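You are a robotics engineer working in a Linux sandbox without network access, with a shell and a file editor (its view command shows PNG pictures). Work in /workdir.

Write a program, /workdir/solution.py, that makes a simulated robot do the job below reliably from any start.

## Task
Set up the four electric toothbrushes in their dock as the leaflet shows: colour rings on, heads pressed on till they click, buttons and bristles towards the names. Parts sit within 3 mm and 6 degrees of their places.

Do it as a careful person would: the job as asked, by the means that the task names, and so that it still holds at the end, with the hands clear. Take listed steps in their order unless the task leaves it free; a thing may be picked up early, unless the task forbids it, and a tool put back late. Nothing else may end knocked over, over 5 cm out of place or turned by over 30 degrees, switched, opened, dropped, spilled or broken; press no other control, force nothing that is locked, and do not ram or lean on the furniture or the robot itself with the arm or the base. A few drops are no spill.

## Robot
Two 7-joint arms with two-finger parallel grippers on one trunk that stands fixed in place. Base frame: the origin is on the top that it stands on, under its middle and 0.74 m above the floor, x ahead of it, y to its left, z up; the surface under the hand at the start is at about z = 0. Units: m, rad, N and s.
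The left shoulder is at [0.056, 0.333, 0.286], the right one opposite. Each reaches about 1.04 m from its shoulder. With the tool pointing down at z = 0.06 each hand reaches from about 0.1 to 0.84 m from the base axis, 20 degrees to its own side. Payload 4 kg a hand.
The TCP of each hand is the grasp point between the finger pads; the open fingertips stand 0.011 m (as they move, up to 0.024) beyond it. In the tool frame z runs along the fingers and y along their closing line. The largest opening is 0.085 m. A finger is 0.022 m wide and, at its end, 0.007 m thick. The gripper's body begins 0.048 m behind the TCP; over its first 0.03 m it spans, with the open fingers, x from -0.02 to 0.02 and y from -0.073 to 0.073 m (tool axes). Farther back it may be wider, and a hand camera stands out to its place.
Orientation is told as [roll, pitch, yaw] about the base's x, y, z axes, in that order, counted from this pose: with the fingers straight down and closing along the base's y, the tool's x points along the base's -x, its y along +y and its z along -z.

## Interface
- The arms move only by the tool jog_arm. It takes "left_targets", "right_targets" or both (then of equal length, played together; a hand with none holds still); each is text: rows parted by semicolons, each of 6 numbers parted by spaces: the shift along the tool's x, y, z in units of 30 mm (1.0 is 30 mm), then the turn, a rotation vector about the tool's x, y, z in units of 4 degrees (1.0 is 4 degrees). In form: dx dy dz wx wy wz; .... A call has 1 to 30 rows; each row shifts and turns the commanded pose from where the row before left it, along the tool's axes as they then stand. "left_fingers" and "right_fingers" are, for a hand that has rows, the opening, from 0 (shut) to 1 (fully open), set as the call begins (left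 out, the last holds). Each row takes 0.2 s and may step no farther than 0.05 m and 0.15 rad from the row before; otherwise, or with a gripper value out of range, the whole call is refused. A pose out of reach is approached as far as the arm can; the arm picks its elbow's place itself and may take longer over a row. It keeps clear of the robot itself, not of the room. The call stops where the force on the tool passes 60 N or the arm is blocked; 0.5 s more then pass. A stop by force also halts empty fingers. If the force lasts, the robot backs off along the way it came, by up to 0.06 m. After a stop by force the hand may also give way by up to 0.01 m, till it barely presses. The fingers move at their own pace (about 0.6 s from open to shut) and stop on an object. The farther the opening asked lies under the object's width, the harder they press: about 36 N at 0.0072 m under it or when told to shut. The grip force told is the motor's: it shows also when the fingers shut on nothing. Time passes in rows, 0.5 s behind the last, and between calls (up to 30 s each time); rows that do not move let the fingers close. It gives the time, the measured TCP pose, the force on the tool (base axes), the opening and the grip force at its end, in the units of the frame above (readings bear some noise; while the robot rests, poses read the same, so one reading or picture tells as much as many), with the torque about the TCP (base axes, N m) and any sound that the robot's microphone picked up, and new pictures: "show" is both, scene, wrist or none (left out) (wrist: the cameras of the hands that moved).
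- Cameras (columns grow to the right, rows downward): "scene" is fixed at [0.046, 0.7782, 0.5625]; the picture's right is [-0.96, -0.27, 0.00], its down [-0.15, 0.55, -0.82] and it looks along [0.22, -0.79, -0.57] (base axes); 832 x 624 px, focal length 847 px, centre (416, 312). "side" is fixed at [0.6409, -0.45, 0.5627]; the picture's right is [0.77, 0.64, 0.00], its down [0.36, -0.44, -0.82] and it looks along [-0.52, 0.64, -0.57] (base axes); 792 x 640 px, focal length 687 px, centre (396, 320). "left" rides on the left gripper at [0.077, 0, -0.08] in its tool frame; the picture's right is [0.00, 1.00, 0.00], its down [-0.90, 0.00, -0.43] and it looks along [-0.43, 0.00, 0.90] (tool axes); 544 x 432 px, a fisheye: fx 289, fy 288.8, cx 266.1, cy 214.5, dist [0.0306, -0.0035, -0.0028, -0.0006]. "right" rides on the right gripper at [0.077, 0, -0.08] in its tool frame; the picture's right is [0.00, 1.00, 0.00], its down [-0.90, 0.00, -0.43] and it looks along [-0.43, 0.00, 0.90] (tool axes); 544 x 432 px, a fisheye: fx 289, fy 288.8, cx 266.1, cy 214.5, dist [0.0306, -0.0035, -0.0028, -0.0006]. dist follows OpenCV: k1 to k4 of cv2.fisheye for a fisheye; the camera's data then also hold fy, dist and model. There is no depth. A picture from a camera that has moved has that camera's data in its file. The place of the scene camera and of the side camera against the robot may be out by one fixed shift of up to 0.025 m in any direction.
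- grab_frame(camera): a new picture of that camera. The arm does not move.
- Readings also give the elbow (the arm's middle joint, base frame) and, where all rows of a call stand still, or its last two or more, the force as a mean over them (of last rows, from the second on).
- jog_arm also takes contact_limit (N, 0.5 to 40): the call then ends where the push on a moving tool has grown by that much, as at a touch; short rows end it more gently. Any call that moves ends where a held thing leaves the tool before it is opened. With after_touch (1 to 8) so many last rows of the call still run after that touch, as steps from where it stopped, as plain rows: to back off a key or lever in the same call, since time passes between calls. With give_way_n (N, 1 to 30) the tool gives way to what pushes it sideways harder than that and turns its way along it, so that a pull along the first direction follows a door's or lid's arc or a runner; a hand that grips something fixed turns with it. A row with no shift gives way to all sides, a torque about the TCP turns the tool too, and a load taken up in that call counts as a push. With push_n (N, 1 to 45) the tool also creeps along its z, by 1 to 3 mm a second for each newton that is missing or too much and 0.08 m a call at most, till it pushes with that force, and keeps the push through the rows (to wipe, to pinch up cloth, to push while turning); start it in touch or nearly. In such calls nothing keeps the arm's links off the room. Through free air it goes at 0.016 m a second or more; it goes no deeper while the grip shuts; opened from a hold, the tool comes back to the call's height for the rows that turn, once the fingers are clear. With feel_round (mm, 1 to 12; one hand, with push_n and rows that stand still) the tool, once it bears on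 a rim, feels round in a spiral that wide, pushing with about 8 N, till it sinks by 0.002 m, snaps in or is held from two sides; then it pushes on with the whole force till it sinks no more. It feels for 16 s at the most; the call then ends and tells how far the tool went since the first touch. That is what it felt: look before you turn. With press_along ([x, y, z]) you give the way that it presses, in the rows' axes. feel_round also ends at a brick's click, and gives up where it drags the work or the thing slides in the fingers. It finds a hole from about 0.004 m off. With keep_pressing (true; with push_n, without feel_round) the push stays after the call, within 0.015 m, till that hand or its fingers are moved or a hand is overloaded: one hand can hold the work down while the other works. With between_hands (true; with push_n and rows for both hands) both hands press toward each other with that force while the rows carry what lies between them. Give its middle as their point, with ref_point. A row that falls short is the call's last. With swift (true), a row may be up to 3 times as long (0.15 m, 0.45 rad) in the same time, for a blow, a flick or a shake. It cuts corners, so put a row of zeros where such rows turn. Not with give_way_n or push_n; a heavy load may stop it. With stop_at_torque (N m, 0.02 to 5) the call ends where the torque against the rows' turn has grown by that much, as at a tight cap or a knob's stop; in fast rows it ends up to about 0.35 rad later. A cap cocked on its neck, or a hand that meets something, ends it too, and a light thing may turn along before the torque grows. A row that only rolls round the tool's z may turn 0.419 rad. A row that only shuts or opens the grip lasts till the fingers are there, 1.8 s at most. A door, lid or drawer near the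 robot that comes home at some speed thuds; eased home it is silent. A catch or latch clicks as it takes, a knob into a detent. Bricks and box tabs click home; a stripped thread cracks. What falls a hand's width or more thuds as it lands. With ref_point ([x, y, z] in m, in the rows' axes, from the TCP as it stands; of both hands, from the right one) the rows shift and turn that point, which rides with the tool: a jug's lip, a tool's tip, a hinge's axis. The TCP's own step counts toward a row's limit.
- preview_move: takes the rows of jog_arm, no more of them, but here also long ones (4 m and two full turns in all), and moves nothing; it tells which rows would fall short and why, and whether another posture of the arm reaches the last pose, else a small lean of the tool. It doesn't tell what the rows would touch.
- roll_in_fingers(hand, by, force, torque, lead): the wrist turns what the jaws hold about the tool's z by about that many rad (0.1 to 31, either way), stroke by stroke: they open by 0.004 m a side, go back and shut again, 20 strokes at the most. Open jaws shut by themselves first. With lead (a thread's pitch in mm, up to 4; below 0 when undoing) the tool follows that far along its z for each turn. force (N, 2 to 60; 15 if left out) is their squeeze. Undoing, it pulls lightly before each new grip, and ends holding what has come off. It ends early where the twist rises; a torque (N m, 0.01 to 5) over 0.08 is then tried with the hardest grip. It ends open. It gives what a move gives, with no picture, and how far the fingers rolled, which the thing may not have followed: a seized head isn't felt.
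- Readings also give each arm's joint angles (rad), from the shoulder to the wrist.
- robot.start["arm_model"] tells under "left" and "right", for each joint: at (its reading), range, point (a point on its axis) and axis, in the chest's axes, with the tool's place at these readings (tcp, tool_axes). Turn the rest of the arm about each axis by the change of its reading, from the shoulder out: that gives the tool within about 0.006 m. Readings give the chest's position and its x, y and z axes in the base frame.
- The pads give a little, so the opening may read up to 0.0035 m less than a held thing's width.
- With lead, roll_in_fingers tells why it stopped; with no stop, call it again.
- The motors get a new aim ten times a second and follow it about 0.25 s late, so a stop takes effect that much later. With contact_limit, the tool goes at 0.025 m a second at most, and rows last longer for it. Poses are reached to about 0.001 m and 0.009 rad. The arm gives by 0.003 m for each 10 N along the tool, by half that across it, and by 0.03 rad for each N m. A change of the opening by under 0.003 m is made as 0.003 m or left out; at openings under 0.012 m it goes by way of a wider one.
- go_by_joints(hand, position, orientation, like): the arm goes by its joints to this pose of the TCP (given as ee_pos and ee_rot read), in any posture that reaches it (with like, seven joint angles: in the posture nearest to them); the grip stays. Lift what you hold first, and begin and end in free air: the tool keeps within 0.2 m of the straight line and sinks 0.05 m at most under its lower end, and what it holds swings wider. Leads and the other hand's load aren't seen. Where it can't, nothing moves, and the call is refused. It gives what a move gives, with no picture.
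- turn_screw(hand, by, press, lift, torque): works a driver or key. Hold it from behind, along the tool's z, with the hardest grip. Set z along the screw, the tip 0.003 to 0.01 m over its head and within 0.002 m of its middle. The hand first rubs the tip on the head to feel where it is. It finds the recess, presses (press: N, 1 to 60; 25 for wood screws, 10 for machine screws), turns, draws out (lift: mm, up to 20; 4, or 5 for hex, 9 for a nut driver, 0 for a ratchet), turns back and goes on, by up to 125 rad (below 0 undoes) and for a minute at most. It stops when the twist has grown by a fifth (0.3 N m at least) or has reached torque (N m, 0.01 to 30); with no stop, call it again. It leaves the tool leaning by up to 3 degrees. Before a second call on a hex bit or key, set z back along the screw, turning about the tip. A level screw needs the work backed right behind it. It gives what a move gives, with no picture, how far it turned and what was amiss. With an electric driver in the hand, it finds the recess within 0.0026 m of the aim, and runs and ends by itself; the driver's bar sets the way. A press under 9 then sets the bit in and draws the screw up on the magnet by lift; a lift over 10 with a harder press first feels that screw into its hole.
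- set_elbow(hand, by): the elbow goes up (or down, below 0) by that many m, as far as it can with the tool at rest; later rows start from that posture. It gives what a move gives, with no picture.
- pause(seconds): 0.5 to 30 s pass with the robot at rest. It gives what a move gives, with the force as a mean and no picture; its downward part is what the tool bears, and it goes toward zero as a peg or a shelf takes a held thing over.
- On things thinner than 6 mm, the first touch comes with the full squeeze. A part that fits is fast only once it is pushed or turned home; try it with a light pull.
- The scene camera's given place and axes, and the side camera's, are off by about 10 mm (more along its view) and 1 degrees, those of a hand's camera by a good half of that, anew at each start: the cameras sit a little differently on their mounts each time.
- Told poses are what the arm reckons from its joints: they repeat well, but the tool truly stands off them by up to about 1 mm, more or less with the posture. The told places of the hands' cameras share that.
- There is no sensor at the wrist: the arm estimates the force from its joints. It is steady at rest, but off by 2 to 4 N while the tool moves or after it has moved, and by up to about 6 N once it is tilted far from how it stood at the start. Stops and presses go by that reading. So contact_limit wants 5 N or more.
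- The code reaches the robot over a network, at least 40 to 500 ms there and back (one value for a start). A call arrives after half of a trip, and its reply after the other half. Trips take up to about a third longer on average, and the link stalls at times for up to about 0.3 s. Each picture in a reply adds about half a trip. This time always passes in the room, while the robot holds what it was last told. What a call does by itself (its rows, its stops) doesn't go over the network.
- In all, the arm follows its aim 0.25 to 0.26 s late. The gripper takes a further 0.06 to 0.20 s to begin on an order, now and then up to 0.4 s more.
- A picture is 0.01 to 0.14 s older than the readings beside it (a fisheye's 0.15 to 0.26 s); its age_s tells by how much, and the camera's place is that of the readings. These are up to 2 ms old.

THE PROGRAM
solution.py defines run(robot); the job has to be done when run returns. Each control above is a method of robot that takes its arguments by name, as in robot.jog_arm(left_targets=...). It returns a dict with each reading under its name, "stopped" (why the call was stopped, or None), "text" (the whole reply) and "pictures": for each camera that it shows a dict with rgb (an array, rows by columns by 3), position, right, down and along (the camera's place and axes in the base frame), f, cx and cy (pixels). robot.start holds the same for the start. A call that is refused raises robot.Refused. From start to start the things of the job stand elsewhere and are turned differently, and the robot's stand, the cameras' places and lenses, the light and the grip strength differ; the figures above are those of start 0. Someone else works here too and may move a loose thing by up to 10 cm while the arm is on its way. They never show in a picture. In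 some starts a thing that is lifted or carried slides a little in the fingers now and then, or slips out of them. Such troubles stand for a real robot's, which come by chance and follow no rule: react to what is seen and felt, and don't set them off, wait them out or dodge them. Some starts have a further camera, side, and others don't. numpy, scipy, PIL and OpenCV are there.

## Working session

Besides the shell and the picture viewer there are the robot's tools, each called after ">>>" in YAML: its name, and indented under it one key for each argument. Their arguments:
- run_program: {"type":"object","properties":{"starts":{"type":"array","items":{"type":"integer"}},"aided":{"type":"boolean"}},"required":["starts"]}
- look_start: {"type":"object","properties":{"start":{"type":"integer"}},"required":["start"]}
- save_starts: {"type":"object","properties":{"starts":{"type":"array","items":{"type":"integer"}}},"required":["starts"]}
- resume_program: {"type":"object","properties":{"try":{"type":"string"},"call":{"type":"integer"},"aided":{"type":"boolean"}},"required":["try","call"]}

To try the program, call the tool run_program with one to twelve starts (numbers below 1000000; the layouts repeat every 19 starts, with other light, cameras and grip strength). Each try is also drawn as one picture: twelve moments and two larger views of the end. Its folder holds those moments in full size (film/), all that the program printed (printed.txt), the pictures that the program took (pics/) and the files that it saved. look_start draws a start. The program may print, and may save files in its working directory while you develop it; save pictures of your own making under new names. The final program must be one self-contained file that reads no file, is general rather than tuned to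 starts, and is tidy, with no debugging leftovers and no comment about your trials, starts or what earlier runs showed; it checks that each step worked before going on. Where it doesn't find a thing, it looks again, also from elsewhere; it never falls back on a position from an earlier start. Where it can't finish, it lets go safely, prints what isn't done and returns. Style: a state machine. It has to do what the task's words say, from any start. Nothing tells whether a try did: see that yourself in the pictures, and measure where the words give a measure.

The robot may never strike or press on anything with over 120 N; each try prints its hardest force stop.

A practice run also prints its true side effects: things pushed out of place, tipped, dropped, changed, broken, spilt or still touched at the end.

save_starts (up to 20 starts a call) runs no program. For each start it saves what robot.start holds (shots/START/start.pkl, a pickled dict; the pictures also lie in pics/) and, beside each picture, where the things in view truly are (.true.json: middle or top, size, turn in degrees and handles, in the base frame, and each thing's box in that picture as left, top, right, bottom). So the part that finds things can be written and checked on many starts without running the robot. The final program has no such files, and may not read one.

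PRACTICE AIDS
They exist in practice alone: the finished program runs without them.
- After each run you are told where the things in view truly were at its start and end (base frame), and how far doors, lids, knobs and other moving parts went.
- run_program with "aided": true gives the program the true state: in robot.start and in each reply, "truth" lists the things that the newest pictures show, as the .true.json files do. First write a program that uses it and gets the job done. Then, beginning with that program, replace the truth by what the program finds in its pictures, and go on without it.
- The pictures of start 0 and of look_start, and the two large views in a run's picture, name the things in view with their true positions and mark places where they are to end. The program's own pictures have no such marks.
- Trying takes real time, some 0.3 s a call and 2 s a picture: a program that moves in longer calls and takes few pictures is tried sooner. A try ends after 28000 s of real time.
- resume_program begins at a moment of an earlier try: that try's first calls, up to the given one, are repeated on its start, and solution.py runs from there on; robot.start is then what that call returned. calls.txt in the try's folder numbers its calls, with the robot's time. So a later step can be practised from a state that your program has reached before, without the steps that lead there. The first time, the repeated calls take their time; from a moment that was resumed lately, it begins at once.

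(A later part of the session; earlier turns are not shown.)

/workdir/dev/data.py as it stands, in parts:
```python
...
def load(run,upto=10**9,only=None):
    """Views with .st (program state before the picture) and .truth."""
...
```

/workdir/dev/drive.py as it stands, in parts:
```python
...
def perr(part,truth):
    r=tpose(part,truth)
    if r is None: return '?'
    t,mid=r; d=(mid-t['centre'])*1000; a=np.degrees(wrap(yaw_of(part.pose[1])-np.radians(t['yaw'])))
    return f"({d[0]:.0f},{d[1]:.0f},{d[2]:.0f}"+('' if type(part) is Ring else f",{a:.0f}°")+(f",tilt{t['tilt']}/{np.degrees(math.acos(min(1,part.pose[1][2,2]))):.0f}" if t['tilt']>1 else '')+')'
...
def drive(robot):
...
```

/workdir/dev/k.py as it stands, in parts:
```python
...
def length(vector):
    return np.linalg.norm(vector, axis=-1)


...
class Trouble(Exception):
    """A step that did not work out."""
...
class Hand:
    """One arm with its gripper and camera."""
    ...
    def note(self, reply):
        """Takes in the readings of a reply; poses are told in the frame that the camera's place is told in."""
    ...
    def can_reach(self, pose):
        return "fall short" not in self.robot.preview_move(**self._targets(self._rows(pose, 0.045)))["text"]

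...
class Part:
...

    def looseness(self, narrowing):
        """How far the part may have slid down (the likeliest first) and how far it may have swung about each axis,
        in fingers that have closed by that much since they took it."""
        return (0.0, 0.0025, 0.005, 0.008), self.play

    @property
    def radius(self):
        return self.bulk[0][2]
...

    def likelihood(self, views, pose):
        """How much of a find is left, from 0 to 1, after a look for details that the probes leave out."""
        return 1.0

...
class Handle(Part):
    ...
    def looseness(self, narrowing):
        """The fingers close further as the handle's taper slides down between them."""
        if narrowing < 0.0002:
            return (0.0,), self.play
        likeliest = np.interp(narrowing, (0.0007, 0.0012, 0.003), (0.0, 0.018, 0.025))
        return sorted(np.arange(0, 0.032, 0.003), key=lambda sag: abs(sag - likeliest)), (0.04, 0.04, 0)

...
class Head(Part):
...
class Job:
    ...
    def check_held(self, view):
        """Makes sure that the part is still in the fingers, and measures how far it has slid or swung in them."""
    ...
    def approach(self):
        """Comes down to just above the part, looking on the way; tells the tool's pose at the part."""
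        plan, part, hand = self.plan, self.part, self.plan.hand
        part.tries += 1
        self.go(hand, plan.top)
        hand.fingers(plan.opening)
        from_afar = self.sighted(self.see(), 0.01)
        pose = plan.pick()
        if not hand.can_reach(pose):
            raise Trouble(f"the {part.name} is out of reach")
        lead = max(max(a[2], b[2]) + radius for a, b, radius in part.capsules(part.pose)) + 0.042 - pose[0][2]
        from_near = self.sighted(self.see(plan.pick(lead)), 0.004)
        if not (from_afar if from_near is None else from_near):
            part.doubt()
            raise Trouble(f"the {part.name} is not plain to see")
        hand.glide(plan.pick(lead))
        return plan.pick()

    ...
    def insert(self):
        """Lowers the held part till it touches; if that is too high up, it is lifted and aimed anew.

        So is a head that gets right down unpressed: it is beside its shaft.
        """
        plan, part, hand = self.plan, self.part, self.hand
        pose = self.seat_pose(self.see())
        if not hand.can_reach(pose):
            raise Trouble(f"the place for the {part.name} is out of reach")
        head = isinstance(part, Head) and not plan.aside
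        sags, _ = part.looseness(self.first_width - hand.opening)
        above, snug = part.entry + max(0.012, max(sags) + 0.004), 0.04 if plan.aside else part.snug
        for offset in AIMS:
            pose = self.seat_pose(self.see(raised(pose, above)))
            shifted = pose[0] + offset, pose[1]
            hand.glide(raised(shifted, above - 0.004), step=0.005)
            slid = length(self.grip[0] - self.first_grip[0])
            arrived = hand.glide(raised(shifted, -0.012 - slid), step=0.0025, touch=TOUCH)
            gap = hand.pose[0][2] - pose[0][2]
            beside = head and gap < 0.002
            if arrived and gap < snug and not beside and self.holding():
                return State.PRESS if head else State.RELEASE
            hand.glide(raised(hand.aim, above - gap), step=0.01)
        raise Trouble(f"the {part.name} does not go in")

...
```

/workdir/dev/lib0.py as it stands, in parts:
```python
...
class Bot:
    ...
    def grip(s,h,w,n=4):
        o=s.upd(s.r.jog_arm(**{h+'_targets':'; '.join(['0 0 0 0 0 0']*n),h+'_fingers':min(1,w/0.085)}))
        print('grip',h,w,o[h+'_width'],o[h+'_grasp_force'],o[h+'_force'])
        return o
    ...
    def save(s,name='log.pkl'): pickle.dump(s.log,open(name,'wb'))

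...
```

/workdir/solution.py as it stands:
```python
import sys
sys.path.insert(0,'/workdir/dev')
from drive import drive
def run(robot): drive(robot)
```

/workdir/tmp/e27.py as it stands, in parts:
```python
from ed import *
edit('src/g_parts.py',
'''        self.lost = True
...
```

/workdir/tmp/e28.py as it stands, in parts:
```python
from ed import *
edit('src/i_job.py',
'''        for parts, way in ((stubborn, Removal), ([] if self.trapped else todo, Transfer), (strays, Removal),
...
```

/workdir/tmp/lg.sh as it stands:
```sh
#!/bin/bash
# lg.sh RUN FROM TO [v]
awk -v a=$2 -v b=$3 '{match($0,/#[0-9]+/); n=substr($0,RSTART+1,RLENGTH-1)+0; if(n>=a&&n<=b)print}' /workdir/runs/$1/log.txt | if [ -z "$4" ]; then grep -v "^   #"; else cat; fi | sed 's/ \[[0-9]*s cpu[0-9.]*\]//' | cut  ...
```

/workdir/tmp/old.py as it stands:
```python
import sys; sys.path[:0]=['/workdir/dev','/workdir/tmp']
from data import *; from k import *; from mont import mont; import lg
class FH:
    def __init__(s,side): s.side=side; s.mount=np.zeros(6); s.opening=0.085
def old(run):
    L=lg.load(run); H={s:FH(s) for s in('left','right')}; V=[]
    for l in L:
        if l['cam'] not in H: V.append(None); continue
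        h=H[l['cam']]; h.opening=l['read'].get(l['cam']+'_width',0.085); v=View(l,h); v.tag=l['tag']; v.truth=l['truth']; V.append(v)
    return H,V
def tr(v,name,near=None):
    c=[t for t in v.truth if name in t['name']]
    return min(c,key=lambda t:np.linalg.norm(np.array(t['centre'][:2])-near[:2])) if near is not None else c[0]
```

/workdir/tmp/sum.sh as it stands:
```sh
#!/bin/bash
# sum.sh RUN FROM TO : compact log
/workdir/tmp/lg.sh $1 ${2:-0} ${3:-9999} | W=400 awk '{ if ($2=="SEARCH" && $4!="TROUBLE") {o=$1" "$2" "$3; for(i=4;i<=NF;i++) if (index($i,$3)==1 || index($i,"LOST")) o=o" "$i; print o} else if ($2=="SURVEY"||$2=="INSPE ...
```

>>> resume_program:
  try: "038_start128"
  call: 417
  aided: true

```text
start 128: the program ran to its end; ended at 3936 s after 1021 calls; force stops 0; side effects: none; picture: runs/039_start128/film.png
truly, at the start (base frame, m): toothbrush dock middle [0.385, -0.272, 0.017], turned -57.0 degrees; black toothbrush handle middle [0.096, -0.209, 0.085], turned 2.0 degrees; red brush ring middle [0.247, -0.288, 0.004], turned -66.0 degrees; white toothbrush handle middle [0.259, -0.116, 0.085], turned -35.0 degrees; purple brush ring middle [0.357, -0.61, 0.004], turned 80.0 degrees; pink toothbrush handle middle [0.167, -0.324, 0.085], turned -3.0 degrees; yellow brush ring middle [0.644, -0.382, 0.004], turned 154.0 degrees; green toothbrush handle middle [0.165, -0.182, 0.085], turned -67.0 degrees; blue brush ring middle [0.297, -0.375, 0.004], turned 79.0 degrees; fresh brush head middle [0.485, -0.448, 0.05], turned -57.0 degrees; fresh brush head middle [0.507, -0.481, 0.05], turned -57.0 degrees; fresh brush head middle [0.529, -0.515, 0.05], turned -57.0 degrees; fresh brush head middle [0.551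, -0.548, 0.05], turned -57.0 degrees; leaflet middle [0.633, -0.101, 0.133], turned -58.0 degrees; brush head holder middle [0.52, -0.497, 0.014], turned -57.0 degrees
truly, at the end (base frame, m): toothbrush dock middle [0.385, -0.272, 0.017], turned -57.0 degrees; black toothbrush handle middle [0.344, -0.192, 0.105], turned -59.0 degrees; red brush ring middle [0.344, -0.192, 0.164], turned -52.0 degrees; white toothbrush handle middle [0.376, -0.242, 0.105], turned -59.0 degrees; purple brush ring middle [0.376, -0.243, 0.164], turned 143.0 degrees; pink toothbrush handle middle [0.409, -0.292, 0.105], turned -57.0 degrees; yellow brush ring middle [0.409, -0.292, 0.164], turned 173.0 degrees; green toothbrush handle middle [0.44, -0.343, 0.105], turned -57.0 degrees; blue brush ring middle [0.297, -0.375, 0.004], turned 79.0 degrees; fresh brush head middle [0.374, -0.243, 0.207], turned -57.0 degrees; fresh brush head middle [0.407, -0.294, 0.206], turned -58.0 degrees; fresh brush head middle [0.529, -0.515, 0.05], turned -57.0 degrees; fresh brush head middle [0.343, -0.193, 0.208], turned -56.0 degrees
truly, parts that move: hobby room window handle turns from 0 (shut) to 90 (open) degrees: 0 at the start, 0 to 0 on the way, 0 at the end; ninth socket switch turns from -7 (shut) to 7 (open) degrees: -7 at the start, -7 to -7 on the way, -7 at the end; tenth socket switch turns from -7 (shut) to 7 (open) degrees: 7 at the start, 7 to 7 on the way, 7 at the end
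#312 Trouble in GRASP: something is not where it was
#390 Trouble in INSERT: the pink handle does not go in
#502 Trouble in INSERT: the green handle does not go in
#664 Trouble in SEARCH: no clear way for the arm
#674 Trouble in SEARCH: no clear way for the arm
#909 Trouble in INSERT: the head of the pink brush does not go in
#947 Trouble in INSERT: stopped in row 4 (right hand): the held thing left the tool; the commanded pose is now the measured one
Not done: blue ring, head of the green brush
3109s cpu 493 calls 1021
```

```bash
cd /workdir/tmp; W=170 ./sum.sh 039_start128 | cut -c1-700
```

```text
#0-24 SURVEY -; #24-50 SEARCH Ri0 Ri0LOST Ri1LOST Ri2LOST Ri3LOST He0LOST He2LOST He3LOST
#50-75 SURVEY Ri0; #75-97 SEARCH Ri1 Ri0LOST Ri1LOST Ri2LOST Ri3LOST
#97-124 SURVEY Ri1; #124-148 SEARCH Ri2 Ri0LOST Ri1LOST Ri2LOST Ri3LOST
#148-172 SURVEY Ri2; #172-194 SEARCH Ri3 Ri0LOST Ri1LOST Ri2LOST Ri3LOST
#194-218 SURVEY Ri3; #218-220 INSPECT Ha0; #220-222 INSPECT Ha0; #222-224 INSPECT Ha0; #224-226 INSPECT Ha0; #226-228 INSPECT Ha0; #228-230 INSPECT Ha1; #230-232 INSPECT Ha1; #232-234 INSPECT Ha1; #234-236 INSPECT Ha1; #236-238 INSPECT Ha1; #238-240 INSPECT Ha2; #240-242 INSPECT Ha2; #242-244 INSPECT Ha2; #244-246 INSPECT Ha2; #246-248 INSPECT Ha2; #248-250 INSPECT Ha3; #250-252 INSPECT Ha3; #252-254 INSPECT Ha3; #254-256 INSPECT Ha3; #256-258 INSPECT Ha3; #258-258 Ha0 right c1.0 p0 ; gap 0.6; REL (0,0,-0,57°)
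#307-307 Ha1 right c0.7 p0 ; #307-312 GRASP Ha1 TROUBLE something is not where it was
#314-323 SEARCH Ha1 Ha1(1,1,1,2°) Ri0LOST Ri1LOST Ri2LOST Ri3LOST
#323-323 Ha2 right c0.7 p0 ; #336-390 INSERT Ha2 TROUBLE the pink handle does not go in
gap 12.3; REL (-1,0,0,60°)
#401-404 SEARCH Ha2 Ha2(1,-0,0,-15°) Ri0LOST Ri1LOST Ri2LOST Ri3LOST
#404-406 INSPECT Ha2; #406-408 INSPECT Ha2; #408-410 INSPECT Ha2; #410-410 Ha2 right c1.4 p0 ; gap 1.8; REL (-0,1,-1,-1°)
#435-435 Ha3 right c0.3 p0 ; #448-502 INSERT Ha3 TROUBLE the green handle does not go in
gap 5.3; REL (1,0,0,48°)
#513-516 SEARCH Ha3 Ha3(1,-0,0,3°) Ri0LOST Ri1LOST Ri2LOST Ri3LOST
#516-518 INSPECT Ha3; #518-520 INSPECT Ha3; #520-520 Ha3 right c0.5 p0 ; gap 1.7; REL (1,1,-1,-1°)
#541-546 INSPECT Ha0; #546-548 INSPECT Ha0; #548-550 INSPECT Ha0; #550-550 Ha0 left c0.8 p15 ; gap -4.7; REL (0,1,-1,7°)
#571-574 INSPECT Ha0; #574-574 Ha0 left c0.8 p15 ; gap -0.8; REL (-0,1,-1,1°)
#595-598 INSPECT Ha0; #598-602 SEARCH Ri0 Ri0(-0,0,0) Ri1LOST Ri2LOST Ri3LOST
#602-606 SEARCH Ri1 Ri1(-0,-0,0) Ri2LOST Ri3LOST
#606-610 SEARCH Ri2 Ri2(-1,0,-0) Ri3LOST
#610-636 SEARCH Ri3 Ri3LOST
#636-656 SURVEY Ri3; #656-664 SEARCH Ri3 TROUBLE no clear way for the arm
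#666-674 SEARCH Ri3 TROUBLE no clear way for the arm
#676-701 SEARCH Ri3 Ri3LOST
#701-729 SURVEY Ri3; #729-753 SEARCH Ri3 Ri3LOST
#753-776 SURVEY Ri3; #776-776 He0 right c3.8 p0 ; gap 7.1; PRESS True; REL (-0,1,-3,-1°)
#807-807 He1 right c3.7 p15 ; gap 15.0; PRESS True; REL (0,1,-2,-0°)
#842-842 He2 right c1.8 p0 ; #855-909 INSERT He2 TROUBLE the head of the pink brush does not go in
#912-947 INSERT He2 TROUBLE stopped in row 4 (right hand): the held thing left the tool; t
#950-955 SEARCH He2 Ri3LOST He2(2,1,0,8
#955-955 He2 right c3.6 p35L ASIDE; gap 0.6; REL (8,2,-1,24°,tilt2/0)
#978-984 SEARCH He2 Ri3LOST He2(0,2,1,0
#984-984 He2 right c1.7 p15 ; gap 11.5; PRESS True; REL (0,1,-1,1°)
```

View /workdir/runs/039_start128/film.png

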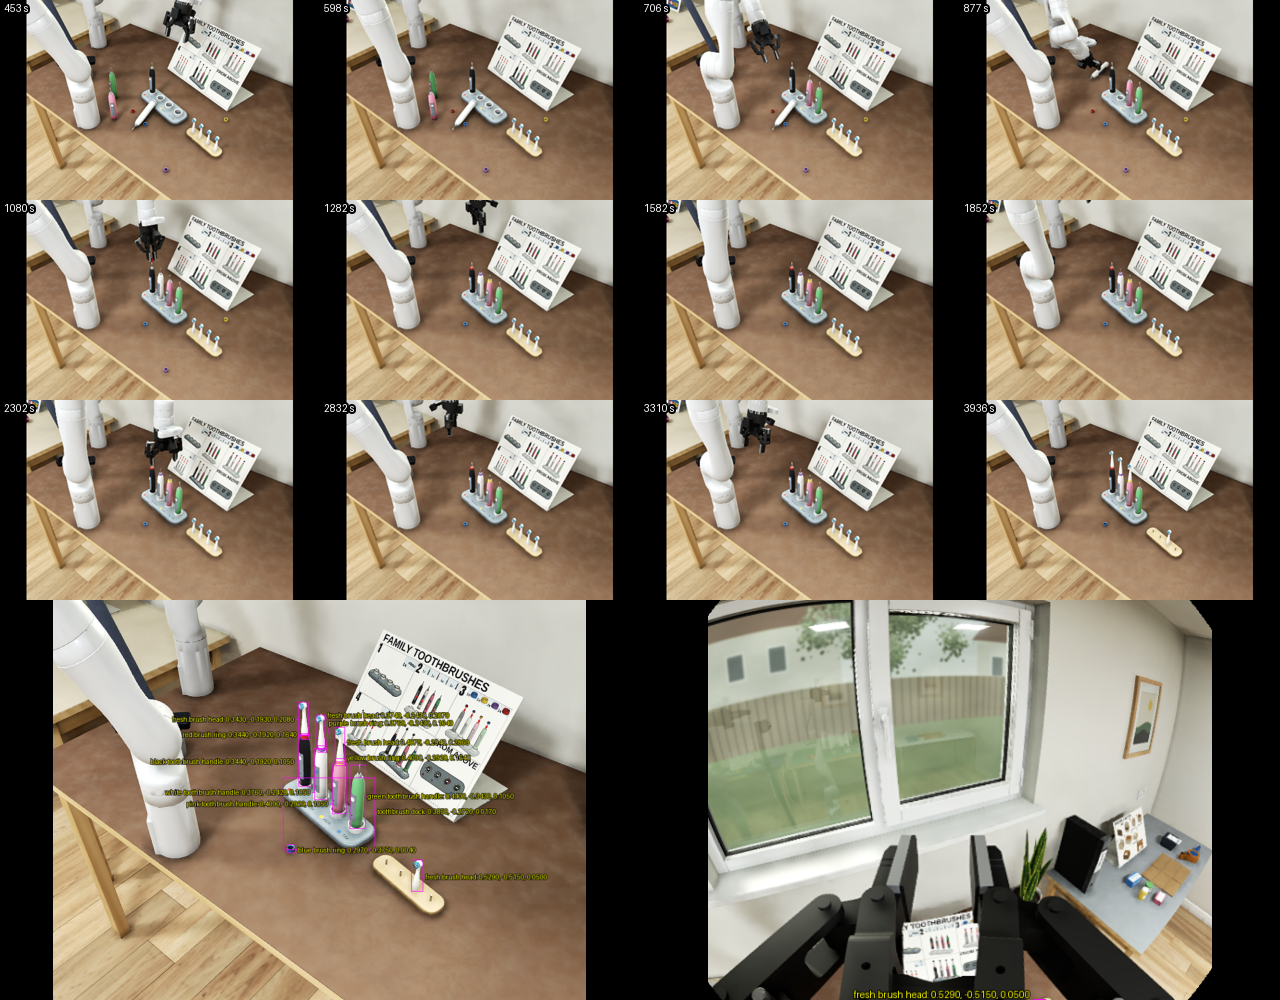

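```bash
cd /workdir/tmp; W=170 ./lg.sh 039_start128 770 990 v; ls ../runs/039_start128/pics | tail -60 | tr '\n' ' '
```

```text
#776-776 CHOOSE He0 right cost 3.8 pitch 0 rise 0.20 aside False
   #782 measure He0 True (1,2,1,0°) d0.0
   #784 measure He0 True (0,1,1,-0°) d0.0
   #787 measure He0 True (1,1,1,-0°) d0.0
   #791 held (1,1,0,1°,tilt4/4) grip [-0.5 -5.4 85.2]
#776-791 GRASP He0 
#791-792 CARRY He0 
   #793 held (0,0,-1,-0°) grip [-0.8 -5.5 85.9]
   #795 held (1,1,-0,-2°) grip [-0.8 -5.3 85.7]
#792-797 INSERT He0 gap 7.1 F [ 2.2  0.2 -0.2]
#797-804 PRESS He0 home True
#804-807 RELEASE He0 (-0,1,-3,-1°)
#807-807 CHOOSE He1 right cost 3.7 pitch 15 rise 0.20 aside False
   #810 measure He1 True (1,2,1,-2°) d0.0
   #812 measure He1 True (0,1,1,-1°) d0.0
   #815 measure He1 True (0,1,1,1°) d0.0
   #819 held (1,1,1,-1°) grip [-16.9   0.5  83.5]
#807-819 GRASP He1 
#819-820 CARRY He1 
   #821 held (1,1,1,-1°) grip [-16.8   0.5  83.5]
   #823 held (1,0,0,-0°) grip [-16.8   0.5  83.7]
#820-825 INSERT He1 gap 15.0 F [2.9 2.2 1.9]
#825-839 PRESS He1 home True
#839-842 RELEASE He1 (0,1,-2,-0°)
#842-842 CHOOSE He2 right cost 1.8 pitch 0 rise 0.20 aside False
   #845 measure He2 True (1,1,1,4°) d0.0
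   #847 measure He2 True (1,1,1,2°) d0.0
   #850 measure He2 True (1,1,0,0°) d0.0
   #854 held (1,1,0,-1°) grip [ 1.8  1.2 84.6]
#842-854 GRASP He2 
#854-855 CARRY He2 
   #856 held (1,1,-43,-18°,tilt4/3) grip [-1.2 -0.3 88.2]
   #858 held (5,2,-49,-18°,tilt3/2) grip [ 1.7  0.5 93.9]
   #862 held (5,3,-42,-17°,tilt5/3) grip [ 5.9 -0.2 86.5]
   #866 held (-0,-2,-39,-15°,tilt8/8) grip [-4.5  1.1 83.9]
   #870 held (7,3,-39,-15°,tilt2/7) grip [ 4.1  1.3 84.9]
   #874 held (1,2,-39,-12°,tilt6/4) grip [ 1.7 -2.8 84.1]
   #878 held (6,-0,-39,-13°,tilt6/4) grip [ 4.1  1.8 83.9]
   #882 held (4,0,-40,-12°,tilt6/0) grip [ 4.1  1.8 83.9]
   #886 held (1,2,-40,-11°,tilt6/3) grip [ 1.4 -0.7 84.9]
   #890 held (4,1,-50,-12°,tilt4/0) grip [ 1.6 -0.2 94.8]
   #894 held (4,-0,-43,-11°,tilt4/1) grip [ 1.6  1.8 87.5]
   #898 held (3,-0,-42,-11°,tilt4/3) grip [-1.6  2.2 87.3]
   #902 held (7,5,-44,-14°) grip [ 7.5  1.5 89.1]
   #906 held (-1,-2,-40,-9°,tilt8/10) grip [-5.3  2.2 84.4]
#855-909 INSERT He2 TROUBLE the head of the pink brush does not go in
#909-911 RECOVER He2 
#911-912 CARRY He2 
   #913 held (2,-2,-39,-9°,tilt2/0) grip [-5.3  2.2 84.4]
   #915 held (2,-3,-39,-9°,tilt2/0) grip [-5.3  2.2 84.4]
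   #919 held (2,-3,-40,-9°,tilt2/0) grip [-5.3  2.2 84.4]
   #923 held (1,-3,-39,-9°,tilt2/0) grip [-5.3  2.2 84.4]
   #927 held (1,-3,-39,-9°,tilt2/0) grip [-5.3  2.2 84.4]
   #931 held (2,-4,-39,-9°,tilt2/0) grip [-5.3  2.2 84.4]
   #935 held (2,-3,-39,-9°,tilt2/0) grip [-5.3  2.2 84.4]
   #939 held (3,-3,-39,-9°,tilt2/0) grip [-5.3  2.2 84.4]
   #943 held (2,-3,-39,-9°,tilt2/0) grip [-5.3  2.2 84.4]
#912-947 INSERT He2 TROUBLE stopped in row 4 (right hand): the held thing left the tool; the commanded pose is now the measured one
#947-950 RECOVER He2 
#950-950 CHOOSE He2 
#950-955 SEARCH He2 Ha0(1,2,-1,-0°) Ha1(1,2,-1,-1°) Ha2(1,1,-1,2°) Ha3(3,2,-1,-1°) Ri0(0,2,-0) Ri1(1,4,-0) Ri2(1,2,-0) Ri3LOST He0(0,2,-3,-1°) He1(1,2,-2,-0°) He2(2,1,0,8
#955-955 CHOOSE He2 right cost 3.6 pitch 35L rise 0.20 aside True
   #958 measure He2 True (2,1,0,85°,tilt90/89) d0.0
   #960 measure He2 True (1,0,0,92°,tilt90/91) d0.0
   #963 measure He2 True (1,1,2,93°,tilt90/90) d0.0
   #967 held (-1,3,2,97°,tilt90/89) grip [-5.8  0.1 29.2]
#955-967 GRASP He2 
#967-970 CARRY He2 
   #971 held (3,1,1,4°) grip [-7.1 -0.5 30.9]
   #973 held (5,0,0,25°) grip [-8.7  0.4 31.9]
#970-975 INSERT He2 gap 0.6 F [ 2.8 -1.3 -0.2]
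#975-978 RELEASE He2 (8,2,-1,24°,tilt2/0)
#978-978 CHOOSE He2 
#978-984 SEARCH He2 Ha0(1,2,-1,-0°) Ha1(1,2,-1,-1°) Ha2(1,1,-1,2°) Ha3(3,2,-1,-1°) Ri0(0,2,-0) Ri1(1,4,-0) Ri2(1,2,-0) Ri3LOST He0(0,2,-3,-1°) He1(1,2,-2,-0°) He2(0,2,1,0
#984-984 CHOOSE He2 right cost 1.7 pitch 15 rise 0.21 aside False
   #987 measure He2 True (0,1,1,-3°) d0.0
   #989 measure He2 True (0,1,1,-2°) d0.0
#984-996 GRASP He2 
896_right.json 896_right.png 900_right.json 900_right.png 902_right.json 902_right.png 904_right.json 904_right.png 908_right.json 908_right.png 913_right.json 913_right.png 916_right.json 916_right.png 918_right.json 918_right.png 921_right.json 921_right.png 925_right.json 925_right.png 927_right.json 927_right.png 929_right.json 929_right.png 933_right.json 933_right.png 937_right.json 937_right.png 941_right.json 941_right.png 946_right.json 946_right.png 950_right.json 950_right.png 954_right.json 954_right.png 958_right.json 958_right.png 962_right.json 962_right.png 966_right.json 966_right.png 970_right.json 970_right.png 974_right.json 974_right.png 978_right.json 978_right.png 985_right.json 985_right.png 987_right.json 987_right.png 992_right.json 992_right.png 995_right.json 995_right.png 997_right.json 997_right.png 999_right.json 999_right.png 
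```

```bash
cd /workdir/runs/039_start128; ls pics | grep png | grep -E '^(12[6-9][0-9]|8[45][0-9])_' | tr '\n' ' '; python - <<'E'
import pickle,numpy as np
f=open('tap.pkl','rb')
while True:
    try: n,name,kw,o=pickle.load(f)
    except EOFError: break
    if 846<=n<=864:
        print(n,name,{k:(v if len(str(v))<60 else str(v)[:60]) for k,v in kw.items()}, o if isinstance(o,str) else (o.get('t'),o.get('right_ee_pos'),o.get('right_width'),o.get('right_force'),o.get('stopped')))
        if isinstance(o,dict):
            for l in o['text'].splitlines():
                if l.startswith('heard'): print('    ',l)
            if o.get('pictures'):
                for t in o.get('truth',[]):
                    if 'fresh' in t['name']: print('      ',t['centre'],t['tilt'],t['yaw'])
E
```

```text
1260_left.png 1266_right.png 1268_right.png 1271_right.png 1275_right.png 1277_right.png 1279_right.png 1292_right.png 1295_right.png 1297_right.png 840_right.png 844_right.png 848_right.png 852_right.png 856_right.png 846 preview_move {'right_targets': '-0.01041 -0.01074 1.32137 0.00033 -0.01718 -0.37201; -0.0085'} (None, None, None, None, None)
847 jog_arm {'right_targets': '-0.00898 -0.01091 1.08471 0.00033 -0.01718 -0.37201; -0.0073', 'show': 'wrist'} (3554.5, [0.5071, -0.4786, 0.1323], 0.026, [1.9, -1.1, 1.0], None)
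       [0.374, -0.243, 0.207] 1 -57.0
       [0.507, -0.481, 0.05] 0 -57.0
       [0.529, -0.515, 0.05] 0 -57.0
       [0.343, -0.193, 0.208] 0 -56.0
848 jog_arm {'right_targets': '-0.01515 0.02202 -0.00171 -0.00997 0.01151 0.42115'} (3555.6, [0.5071, -0.4797, 0.1325], 0.026, [1.8, 0.0, 0.7], None)
849 jog_arm {'right_targets': '-0.00013 -0.00004 0.14792 0.00000 0.00000 0.00000; -0.00013 ', 'contact_limit': 9} (3557.8, [0.5071, -0.4798, 0.0968], 0.026, [2.9, -0.1, 1.7], None)
850 jog_arm {'right_targets': '0.00000 0.00000 0.00000 0.00000 0.00000 0.00000; 0.00000 0.0', 'show': 'wrist'} (3558.9, [0.5073, -0.4799, 0.0972], 0.026, [2.9, 0.0, 1.8], None)
       [0.374, -0.243, 0.207] 1 -57.0
       [0.507, -0.481, 0.05] 0 -57.0
       [0.529, -0.515, 0.05] 0 -57.0
       [0.343, -0.193, 0.208] 0 -56.0
851 jog_arm {'right_targets': '0.00110 0.00442 0.00106 0.00342 -0.00042 0.26865; 0.00119 0.', 'contact_limit': 14} (3560.1, [0.5073, -0.4799, 0.0971], 0.026, [2.8, -1.0, 1.4], None)
852 jog_arm {'right_targets': '0.00000 0.00000 0.00000 0.00000 0.00000 0.00000', 'right_fingers': 0.0} (3561.3, [0.5072, -0.48, 0.0971], 0.0132, [2.8, -1.1, 1.5], None)
853 jog_arm {'right_targets': '-0.00000 -0.00000 -0.20833 0.00000 0.00000 0.00000; -0.00000'} (3562.8, [0.5081, -0.4801, 0.1222], 0.0132, [0.7, 0.5, -0.5], None)
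854 jog_arm {'right_targets': '0.00112 -0.00034 -1.15306 0.00000 0.00000 0.00000; 0.00112 -', 'show': 'wrist'} (3565.0, [0.5078, -0.4789, 0.2956], 0.0132, [1.5, 0.0, 0.6], None)
       [0.374, -0.243, 0.207] 1 -57.0
       [0.508, -0.48, 0.249] 1 -56.0
       [0.529, -0.515, 0.05] 0 -57.0
       [0.343, -0.193, 0.208] 0 -56.0
855 go_by_joints {'hand': 'right', 'position': '[0.40814316833012976, -0.29256691247265965, 0.34634940633864', 'orientation': '[-0.012035561336005918, -0.0055120647775424025, -2.557780041', 'like': '[0.09932958345869426, 0.10197467907490404, 0.003954397451816'} (3567.4, [0.4083, -0.2925, 0.3469], 0.012, [2.9, -0.7, -0.8], None)
856 jog_arm {'right_targets': '0.00000 0.00000 0.00000 0.00000 0.00000 0.00000; 0.00000 0.0', 'show': 'wrist'} (3568.4, [0.4083, -0.2925, 0.3469], 0.012, [2.8, -0.8, -0.2], None)
       [0.374, -0.243, 0.207] 1 -57.0
       [0.406, -0.294, 0.34] 4 -39.0
       [0.529, -0.515, 0.05] 0 -57.0
       [0.343, -0.193, 0.208] 0 -56.0
857 preview_move {'right_targets': '0.00183 0.00719 1.01979 -0.11468 0.18919 0.02852; -0.01163 -'} (None, None, None, None, None)
858 jog_arm {'right_targets': '0.00058 0.00376 0.96307 -0.17202 0.28378 0.04278; -0.01850 -', 'show': 'wrist'} (3570.6, [0.4075, -0.2919, 0.289], 0.012, [2.0, -0.3, 1.2], None)
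       [0.374, -0.243, 0.207] 1 -57.0
       [0.405, -0.294, 0.283] 3 -39.0
       [0.529, -0.515, 0.05] 0 -57.0
       [0.343, -0.193, 0.208] 0 -56.0
859 jog_arm {'right_targets': '-0.02529 -0.00306 -0.02959 0.04579 -0.28198 0.01442; -0.0258'} (3572.2, [0.406, -0.2933, 0.2897], 0.012, [3.9, -0.2, -0.4], None)
860 jog_arm {'right_targets': '0.00029 -0.00041 0.08094 0.00000 0.00000 0.00000; 0.00029 -0', 'contact_limit': 7} (3577.0, [0.4067, -0.2932, 0.2398], 0.012, [1.0, -0.5, 0.9], None)
861 jog_arm {'right_targets': '-0.00109 0.00156 -0.30616 0.00000 0.00000 0.00000; -0.00109 '} (3578.9, [0.4063, -0.2931, 0.2952], 0.012, [2.5, 0.9, 0.0], None)
862 jog_arm {'right_targets': '0.00001 -0.00002 0.00382 0.00000 0.00000 0.00000; 0.00000 0.', 'show': 'wrist'} (3580.3, [0.4061, -0.2931, 0.2954], 0.012, [2.3, -0.4, 0.5], None)
       [0.374, -0.243, 0.207] 1 -57.0
       [0.403, -0.295, 0.289] 5 -41.0
       [0.529, -0.515, 0.05] 0 -57.0
       [0.343, -0.193, 0.208] 0 -56.0
863 jog_arm {'right_targets': '0.02409 0.01248 0.12518 -0.01808 -0.28346 -0.12008; 0.02646 '} (3582.1, [0.4085, -0.2932, 0.2836], 0.0116, [-0.5, -1.5, 0.4], None)
864 jog_arm {'right_targets': '0.00516 -0.00066 0.08165 0.00000 0.00000 0.00000; 0.00516 -0', 'contact_limit': 7} (3586.5, [0.4095, -0.2931, 0.2381], 0.0116, [2.2, 0.0, 1.8], None)
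```

```bash
cd /workdir/runs/039_start128; python - <<'E'
import json,glob,numpy as np
from PIL import Image
fs=[]
for f in glob.glob('pics/*_right.json'):
    j=json.load(open(f)); fs.append((int(f[5:].split('_')[0]),j))
fs.sort(key=lambda x:x[0])
print(fs[-1][1].keys())
for n,j in fs[-50:-25]: print(n,np.round(j['position'],3))
E
```

```text
dict_keys(['position', 'right', 'down', 'along', 'f', 'cx', 'cy', 'fy', 'dist', 'model', 'age_s'])
1304 [ 0.528 -0.417  0.392]
1306 [ 0.42  -0.212  0.444]
1308 [ 0.419 -0.213  0.381]
1327 [ 0.414 -0.216  0.44 ]
1330 [ 0.577 -0.441  0.376]
1332 [ 0.57  -0.432  0.212]
1335 [ 0.571 -0.435  0.177]
1339 [ 0.573 -0.436  0.375]
1341 [ 0.474 -0.25   0.426]
1343 [ 0.469 -0.25   0.372]
1347 [ 0.471 -0.25   0.375]
1351 [ 0.476 -0.245  0.364]
1355 [ 0.467 -0.256  0.37 ]
1359 [ 0.476 -0.248  0.361]
1363 [ 0.471 -0.247  0.363]
1367 [ 0.475 -0.248  0.36 ]
1371 [ 0.475 -0.248  0.36 ]
1375 [ 0.472 -0.25   0.365]
1379 [ 0.472 -0.25   0.374]
1383 [ 0.473 -0.252  0.369]
1388 [ 0.47  -0.254  0.372]
1392 [ 0.477 -0.244  0.363]
1399 [ 0.34  -0.073  0.382]
1401 [ 0.338 -0.074  0.206]
1405 [ 0.34  -0.074  0.206]
```

```bash
cd /workdir/runs/039_start128; python - <<'E'
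from PIL import Image
ims=[Image.open(f'pics/{n}_right.png') for n in (1335,1339,1341,1343)]
W=Image.new('RGB',(1088,864))
for i,m in enumerate(ims): W.paste(m,((i%2)*544,(i//2)*432))
W.save('/workdir/tmp/v1.png')
E
```

```text
(no output)
```

View /workdir/tmp/v1.png

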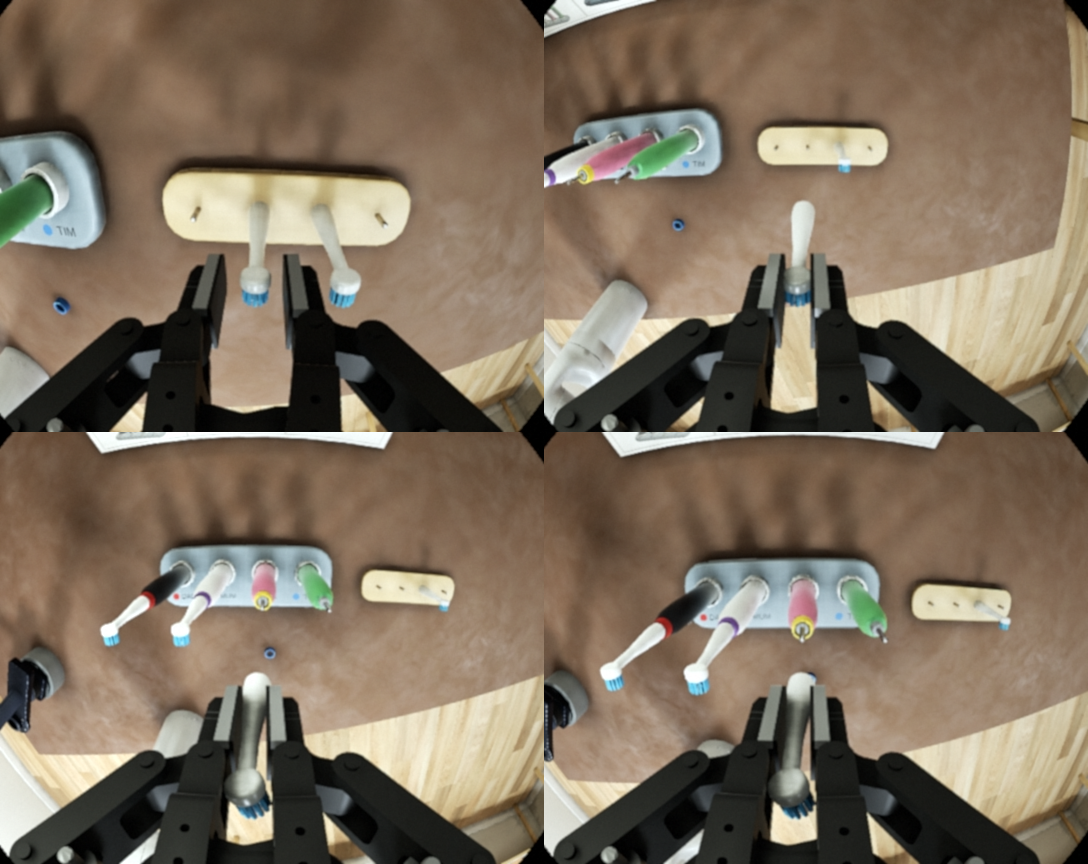

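```bash
cd /workdir; cp -r src src_bak8; cat tmp/ed.py; python - <<'E'
import re
p='src/g_parts.py'; s=open(p).read()
s=s.replace('''    def likelihood(self, views, pose):
        """Much that is white''','''    def looseness(self, narrowing):
        """The fingers close further if the head has gone up between them, so that they hold its stem."""
        sags, play = super().looseness(narrowing)
        return (*sags, *np.arange(-0.01, -0.06, -0.005)) if narrowing > 0.0008 else sags, play

    def likelihood(self, views, pose):
        """Much that is white''')
open(p,'w').write(s)
p='src/i_job.py'; s=open(p).read()
s=s.replace('''        if not hand.can_reach(pose):
            raise Trouble(f"the place for the {part.name} is out of reach")
        head = isinstance(part, Head) and not plan.aside
''','''        head = isinstance(part, Head) and not plan.aside
        if head and length(self.grip[0] - self.first_grip[0]) > 0.02:
            raise Trouble(f"the {part.name} is no longer held by its disc")
        if not hand.can_reach(pose):
            raise Trouble(f"the place for the {part.name} is out of reach")
''')
open(p,'w').write(s)
E
cat src/*.py > dev/k.py; ls tmp/*.py | tr '\n' ' '; grep -l check_held tmp/*.py
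```

```text
def edit(p,*pairs):
    p='/workdir/'+p; s=open(p).read()
    for a,b in zip(pairs[::2],pairs[1::2]):
        assert s.count(a)==1,(p,a,s.count(a)); s=s.replace(a,b)
    open(p,'w').write(s)
def between(p,a,b,new):
    p='/workdir/'+p; s=open(p).read(); i=s.index(a); j=s.index(b,i) if b else len(s); open(p,'w').write(s[:i]+new+s[j:])
tmp/a1.py tmp/a2.py tmp/a3.py tmp/a4.py tmp/a5.py tmp/a6.py tmp/a7.py tmp/a8.py tmp/cal.py tmp/cams.py tmp/chk033.py tmp/e1.py tmp/e10.py tmp/e11.py tmp/e12.py tmp/e13.py tmp/e14.py tmp/e2.py tmp/e20.py tmp/e21.py tmp/e22.py tmp/e23.py tmp/e24.py tmp/e25.py tmp/e26.py tmp/e27.py tmp/e28.py tmp/e3.py tmp/e4.py tmp/ed.py tmp/ep.py tmp/fitdock.py tmp/k_new.py tmp/k_old.py tmp/lg.py tmp/mock.py tmp/mont.py tmp/old.py tmp/p1.py tmp/p2.py tmp/p3.py tmp/p4.py tmp/p5.py tmp/p6.py tmp/plotlay.py tmp/q1.py tmp/q2.py tmp/q3.py tmp/rect.py tmp/sl.py tmp/sv.py tmp/t1.py tmp/t10.py tmp/t11.py tmp/t12.py tmp/t13.py tmp/t14.py tmp/t15.py tmp/t16.py tmp/t17.py tmp/t2.py tmp/t3.py tmp/t4.py tmp/t5.py tmp/t6.py tmp/t7.py tmp/t8.py tmp/t9.py tmp/u1.py tmp/u10.py tmp/u11.py tmp/u12.py tmp/u13.py tmp/u14.py tmp/u15.py tmp/u16.py tmp/u17.py tmp/u18.py tmp/u19.py tmp/u2.py tmp/u20.py tmp/u21.py tmp/u22.py tmp/u23.py tmp/u24.py tmp/u25.py tmp/u3.py tmp/u4.py tmp/u5.py tmp/u6.py tmp/u7.py tmp/u8.py tmp/u9.py tmp/v1.py tmp/v2.py tmp/v3.py tmp/v4.py tmp/v5.py tmp/v6.py tmp/v7.py tmp/v8.py tmp/v9.py tmp/w1.py tmp/w2.py tmp/w2b.py tmp/w3.py tmp/w4.py tmp/w5.py tmp/w6.py tmp/w7.py tmp/w8.py tmp/w9.py tmp/x1.py tmp/x2.py tmp/x3.py tmp/x4.py tmp/x5.py tmp/y1.py tmp/y2.py tmp/y3.py tmp/y4.py tmp/y5.py tmp/y6.py tmp/y7.py tmp/y8.py tmp/y9.py tmp/z1.py tmp/z2.py tmp/z2b.py tmp/z3.py tmp/z4.py tmp/z5.py tmp/z6.py tmp/z7.py tmp/z8.py tmp/k_new.py
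tmp/k_old.py
tmp/p4.py
tmp/q3.py
tmp/u20.py
tmp/u23.py
tmp/w8.py
```

```bash
cd /workdir/tmp; cat u23.py; cat lg.py
```

```text
from old import *
import drive
np.set_printoptions(precision=1,suppress=True,linewidth=200)
run=sys.argv[1]; ns=[int(a) for a in sys.argv[2:]]
H,V=load(run,max(ns)); last=None; ims=[]
class J(Job):
    def __init__(s): pass
    def holding(s): return True
fits=[]; F=k.Fit
def spy(*a,**kw): f=F(*a,**kw); fits.append(f); return f
k.Fit=spy
for v in V:
    i=v.st['held']
    if i is None: last=None; continue
    sc=scene_at(H,v); p=sc.parts[i]
    if last!=i: j=J(); j.grip=j.first_grip=v.st.get('first_grip') or v.st['grip']; j.plan=type('P',(),dict(lying=False,origin=p.pose))
    j.part=p; last=i
    if v.n in ns:
        fits.clear(); j.check_held(v); b=max(fits,key=lambda f:f.strength); print(v.n,drive.perr(p,v.truth),[(f.count,int(f.strength)) for f in fits[::5]],'best',fits.index(b),b.count,int(b.strength),'of',b.shown)
        px=fits[0].edges[0].pixels; c=px.mean(0).astype(int); r=int(max(np.ptp(px,axis=0))/2+20); box=(max(c[0]-r,0),max(c[1]-r,0),c[0]+r,c[1]+r)
        ims+=[cv2.resize(overlay(v,f.edges,box=box,z=4),(370,370)) for f in (fits[0],b)]
mont(ims,4,'/workdir/tmp/a.png')
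import pickle,sys,cv2,numpy as np
sys.path.insert(0,'/workdir/tmp')
from mont import mont
def load(run): return pickle.load(open(f'/workdir/runs/{run}/log.pkl','rb'))
def show(L,idx,cols,out='/workdir/tmp/a.png',w=None):
    ims=[]
    for i in idx:
        im=L[i]['rgb'][:,:,::-1].copy()
        cv2.putText(im,f"{i} {L[i].get('tag','')}",(5,15),0,0.5,(0,255,255),1); ims.append(im)
    mont(ims,cols,out,w)
def crop(L,i,x0,y0,x1,y1,k):
    return cv2.resize(L[i]['rgb'][y0:y1,x0:x1,::-1],None,fx=k,fy=k,interpolation=cv2.INTER_CUBIC)
if __name__=='__main__':
    L=load(sys.argv[1]); print(len(L))
    idx=eval(sys.argv[2]) if len(sys.argv)>2 else range(len(L))
    show(L,idx,int(sys.argv[3]) if len(sys.argv)>3 else 3,w=int(sys.argv[4]) if len(sys.argv)>4 else None)
```

```bash
cd /workdir/tmp; cat > n1.py <<'E'
import sys,pickle,json,time; sys.path.insert(0,'/workdir/dev')
import numpy as np, k, drive
from k import *
from PIL import Image
np.set_printoptions(precision=1,suppress=True,linewidth=200)
R='/workdir/runs/039_start128/'
tap={};f=open(R+'tap.pkl','rb')
while True:
    try: n,name,kw,o=pickle.load(f); tap[n]=o
    except EOFError: break
snap={};f=open(R+'snap.pkl','rb')
while True:
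    try: n,st=pickle.load(f); snap[n]=st
    except EOFError: break
class Rb: start=dict(tap[0],pictures={})
hand=Hand(Rb,'right')
class J(Job):
    def __init__(s): pass
for n,pic in ((854,1339),(856,1341),(858,1343),(862,1347),(866,1351),(870,1355),(874,1359),(878,1363),(906,1392)):
    o=dict(tap[n]); o['pictures']={'right':dict(o['pictures']['right'],rgb=np.array(Image.open(R+f'pics/{pic}_right.png').convert('RGB')))}
    hand.note(o); st=snap[n]; hand.mount=st['mount']['right']
    j=J(); j.hand=hand; j.part=Head(2); j.grip=j.first_grip=st['first_grip']; j.first_width=0.0132; j.plan=type('P',(),dict(lying=False))
    t=time.time(); j.check_held(hand.view); print(n,hand.opening,drive.perr(j.part,o['truth']),j.grip[0]*1000,round(time.time()-t,1))
E
export OPENBLAS_NUM_THREADS=1; python n1.py
```

```text
854 0.0132 (1,1,0,-1°) [ 1.8  1.2 84.6] 0.3
856 0.012 (4,2,6,-20°,tilt4/5) [-0.9  1.2 39.2] 1.0
858 0.012 (4,2,6,-19°,tilt3/2) [-0.1  1.5 38.5] 0.9
862 0.012 (3,2,-0,-14°,tilt5/4) [ 1.6  2.4 44.7] 1.0
866 0.0116 (3,1,-10,-13°,tilt8/4) [ 1.6  1.  54.5] 1.0
870 0.0116 (3,1,1,-9°,tilt2/7) [ 2.7  0.5 44. ] 1.0
874 0.0112 (3,1,-9,-11°,tilt6/4) [ 0.1  1.3 53.8] 1.0
878 0.0112 (4,2,7,-11°,tilt6/5) [-0.1  0.6 38.5] 0.9
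906 0.0112 (4,3,6,-14°,tilt8/8) [-0.   0.6 38.5] 1.0
```

```bash
cd /workdir; cat src/*.py > solution.py; cp solution.py dev/solution_040.py; cp -r src src_bak9; awk 'length>120' solution.py | wc -l; python -m pyflakes solution.py 2>&1 | head; python -c "import ast;ast.parse(open('solution.py').read())"; wc -l solution.py
```

```text
0
python3.13: No module named pyflakes
2529 solution.py
```

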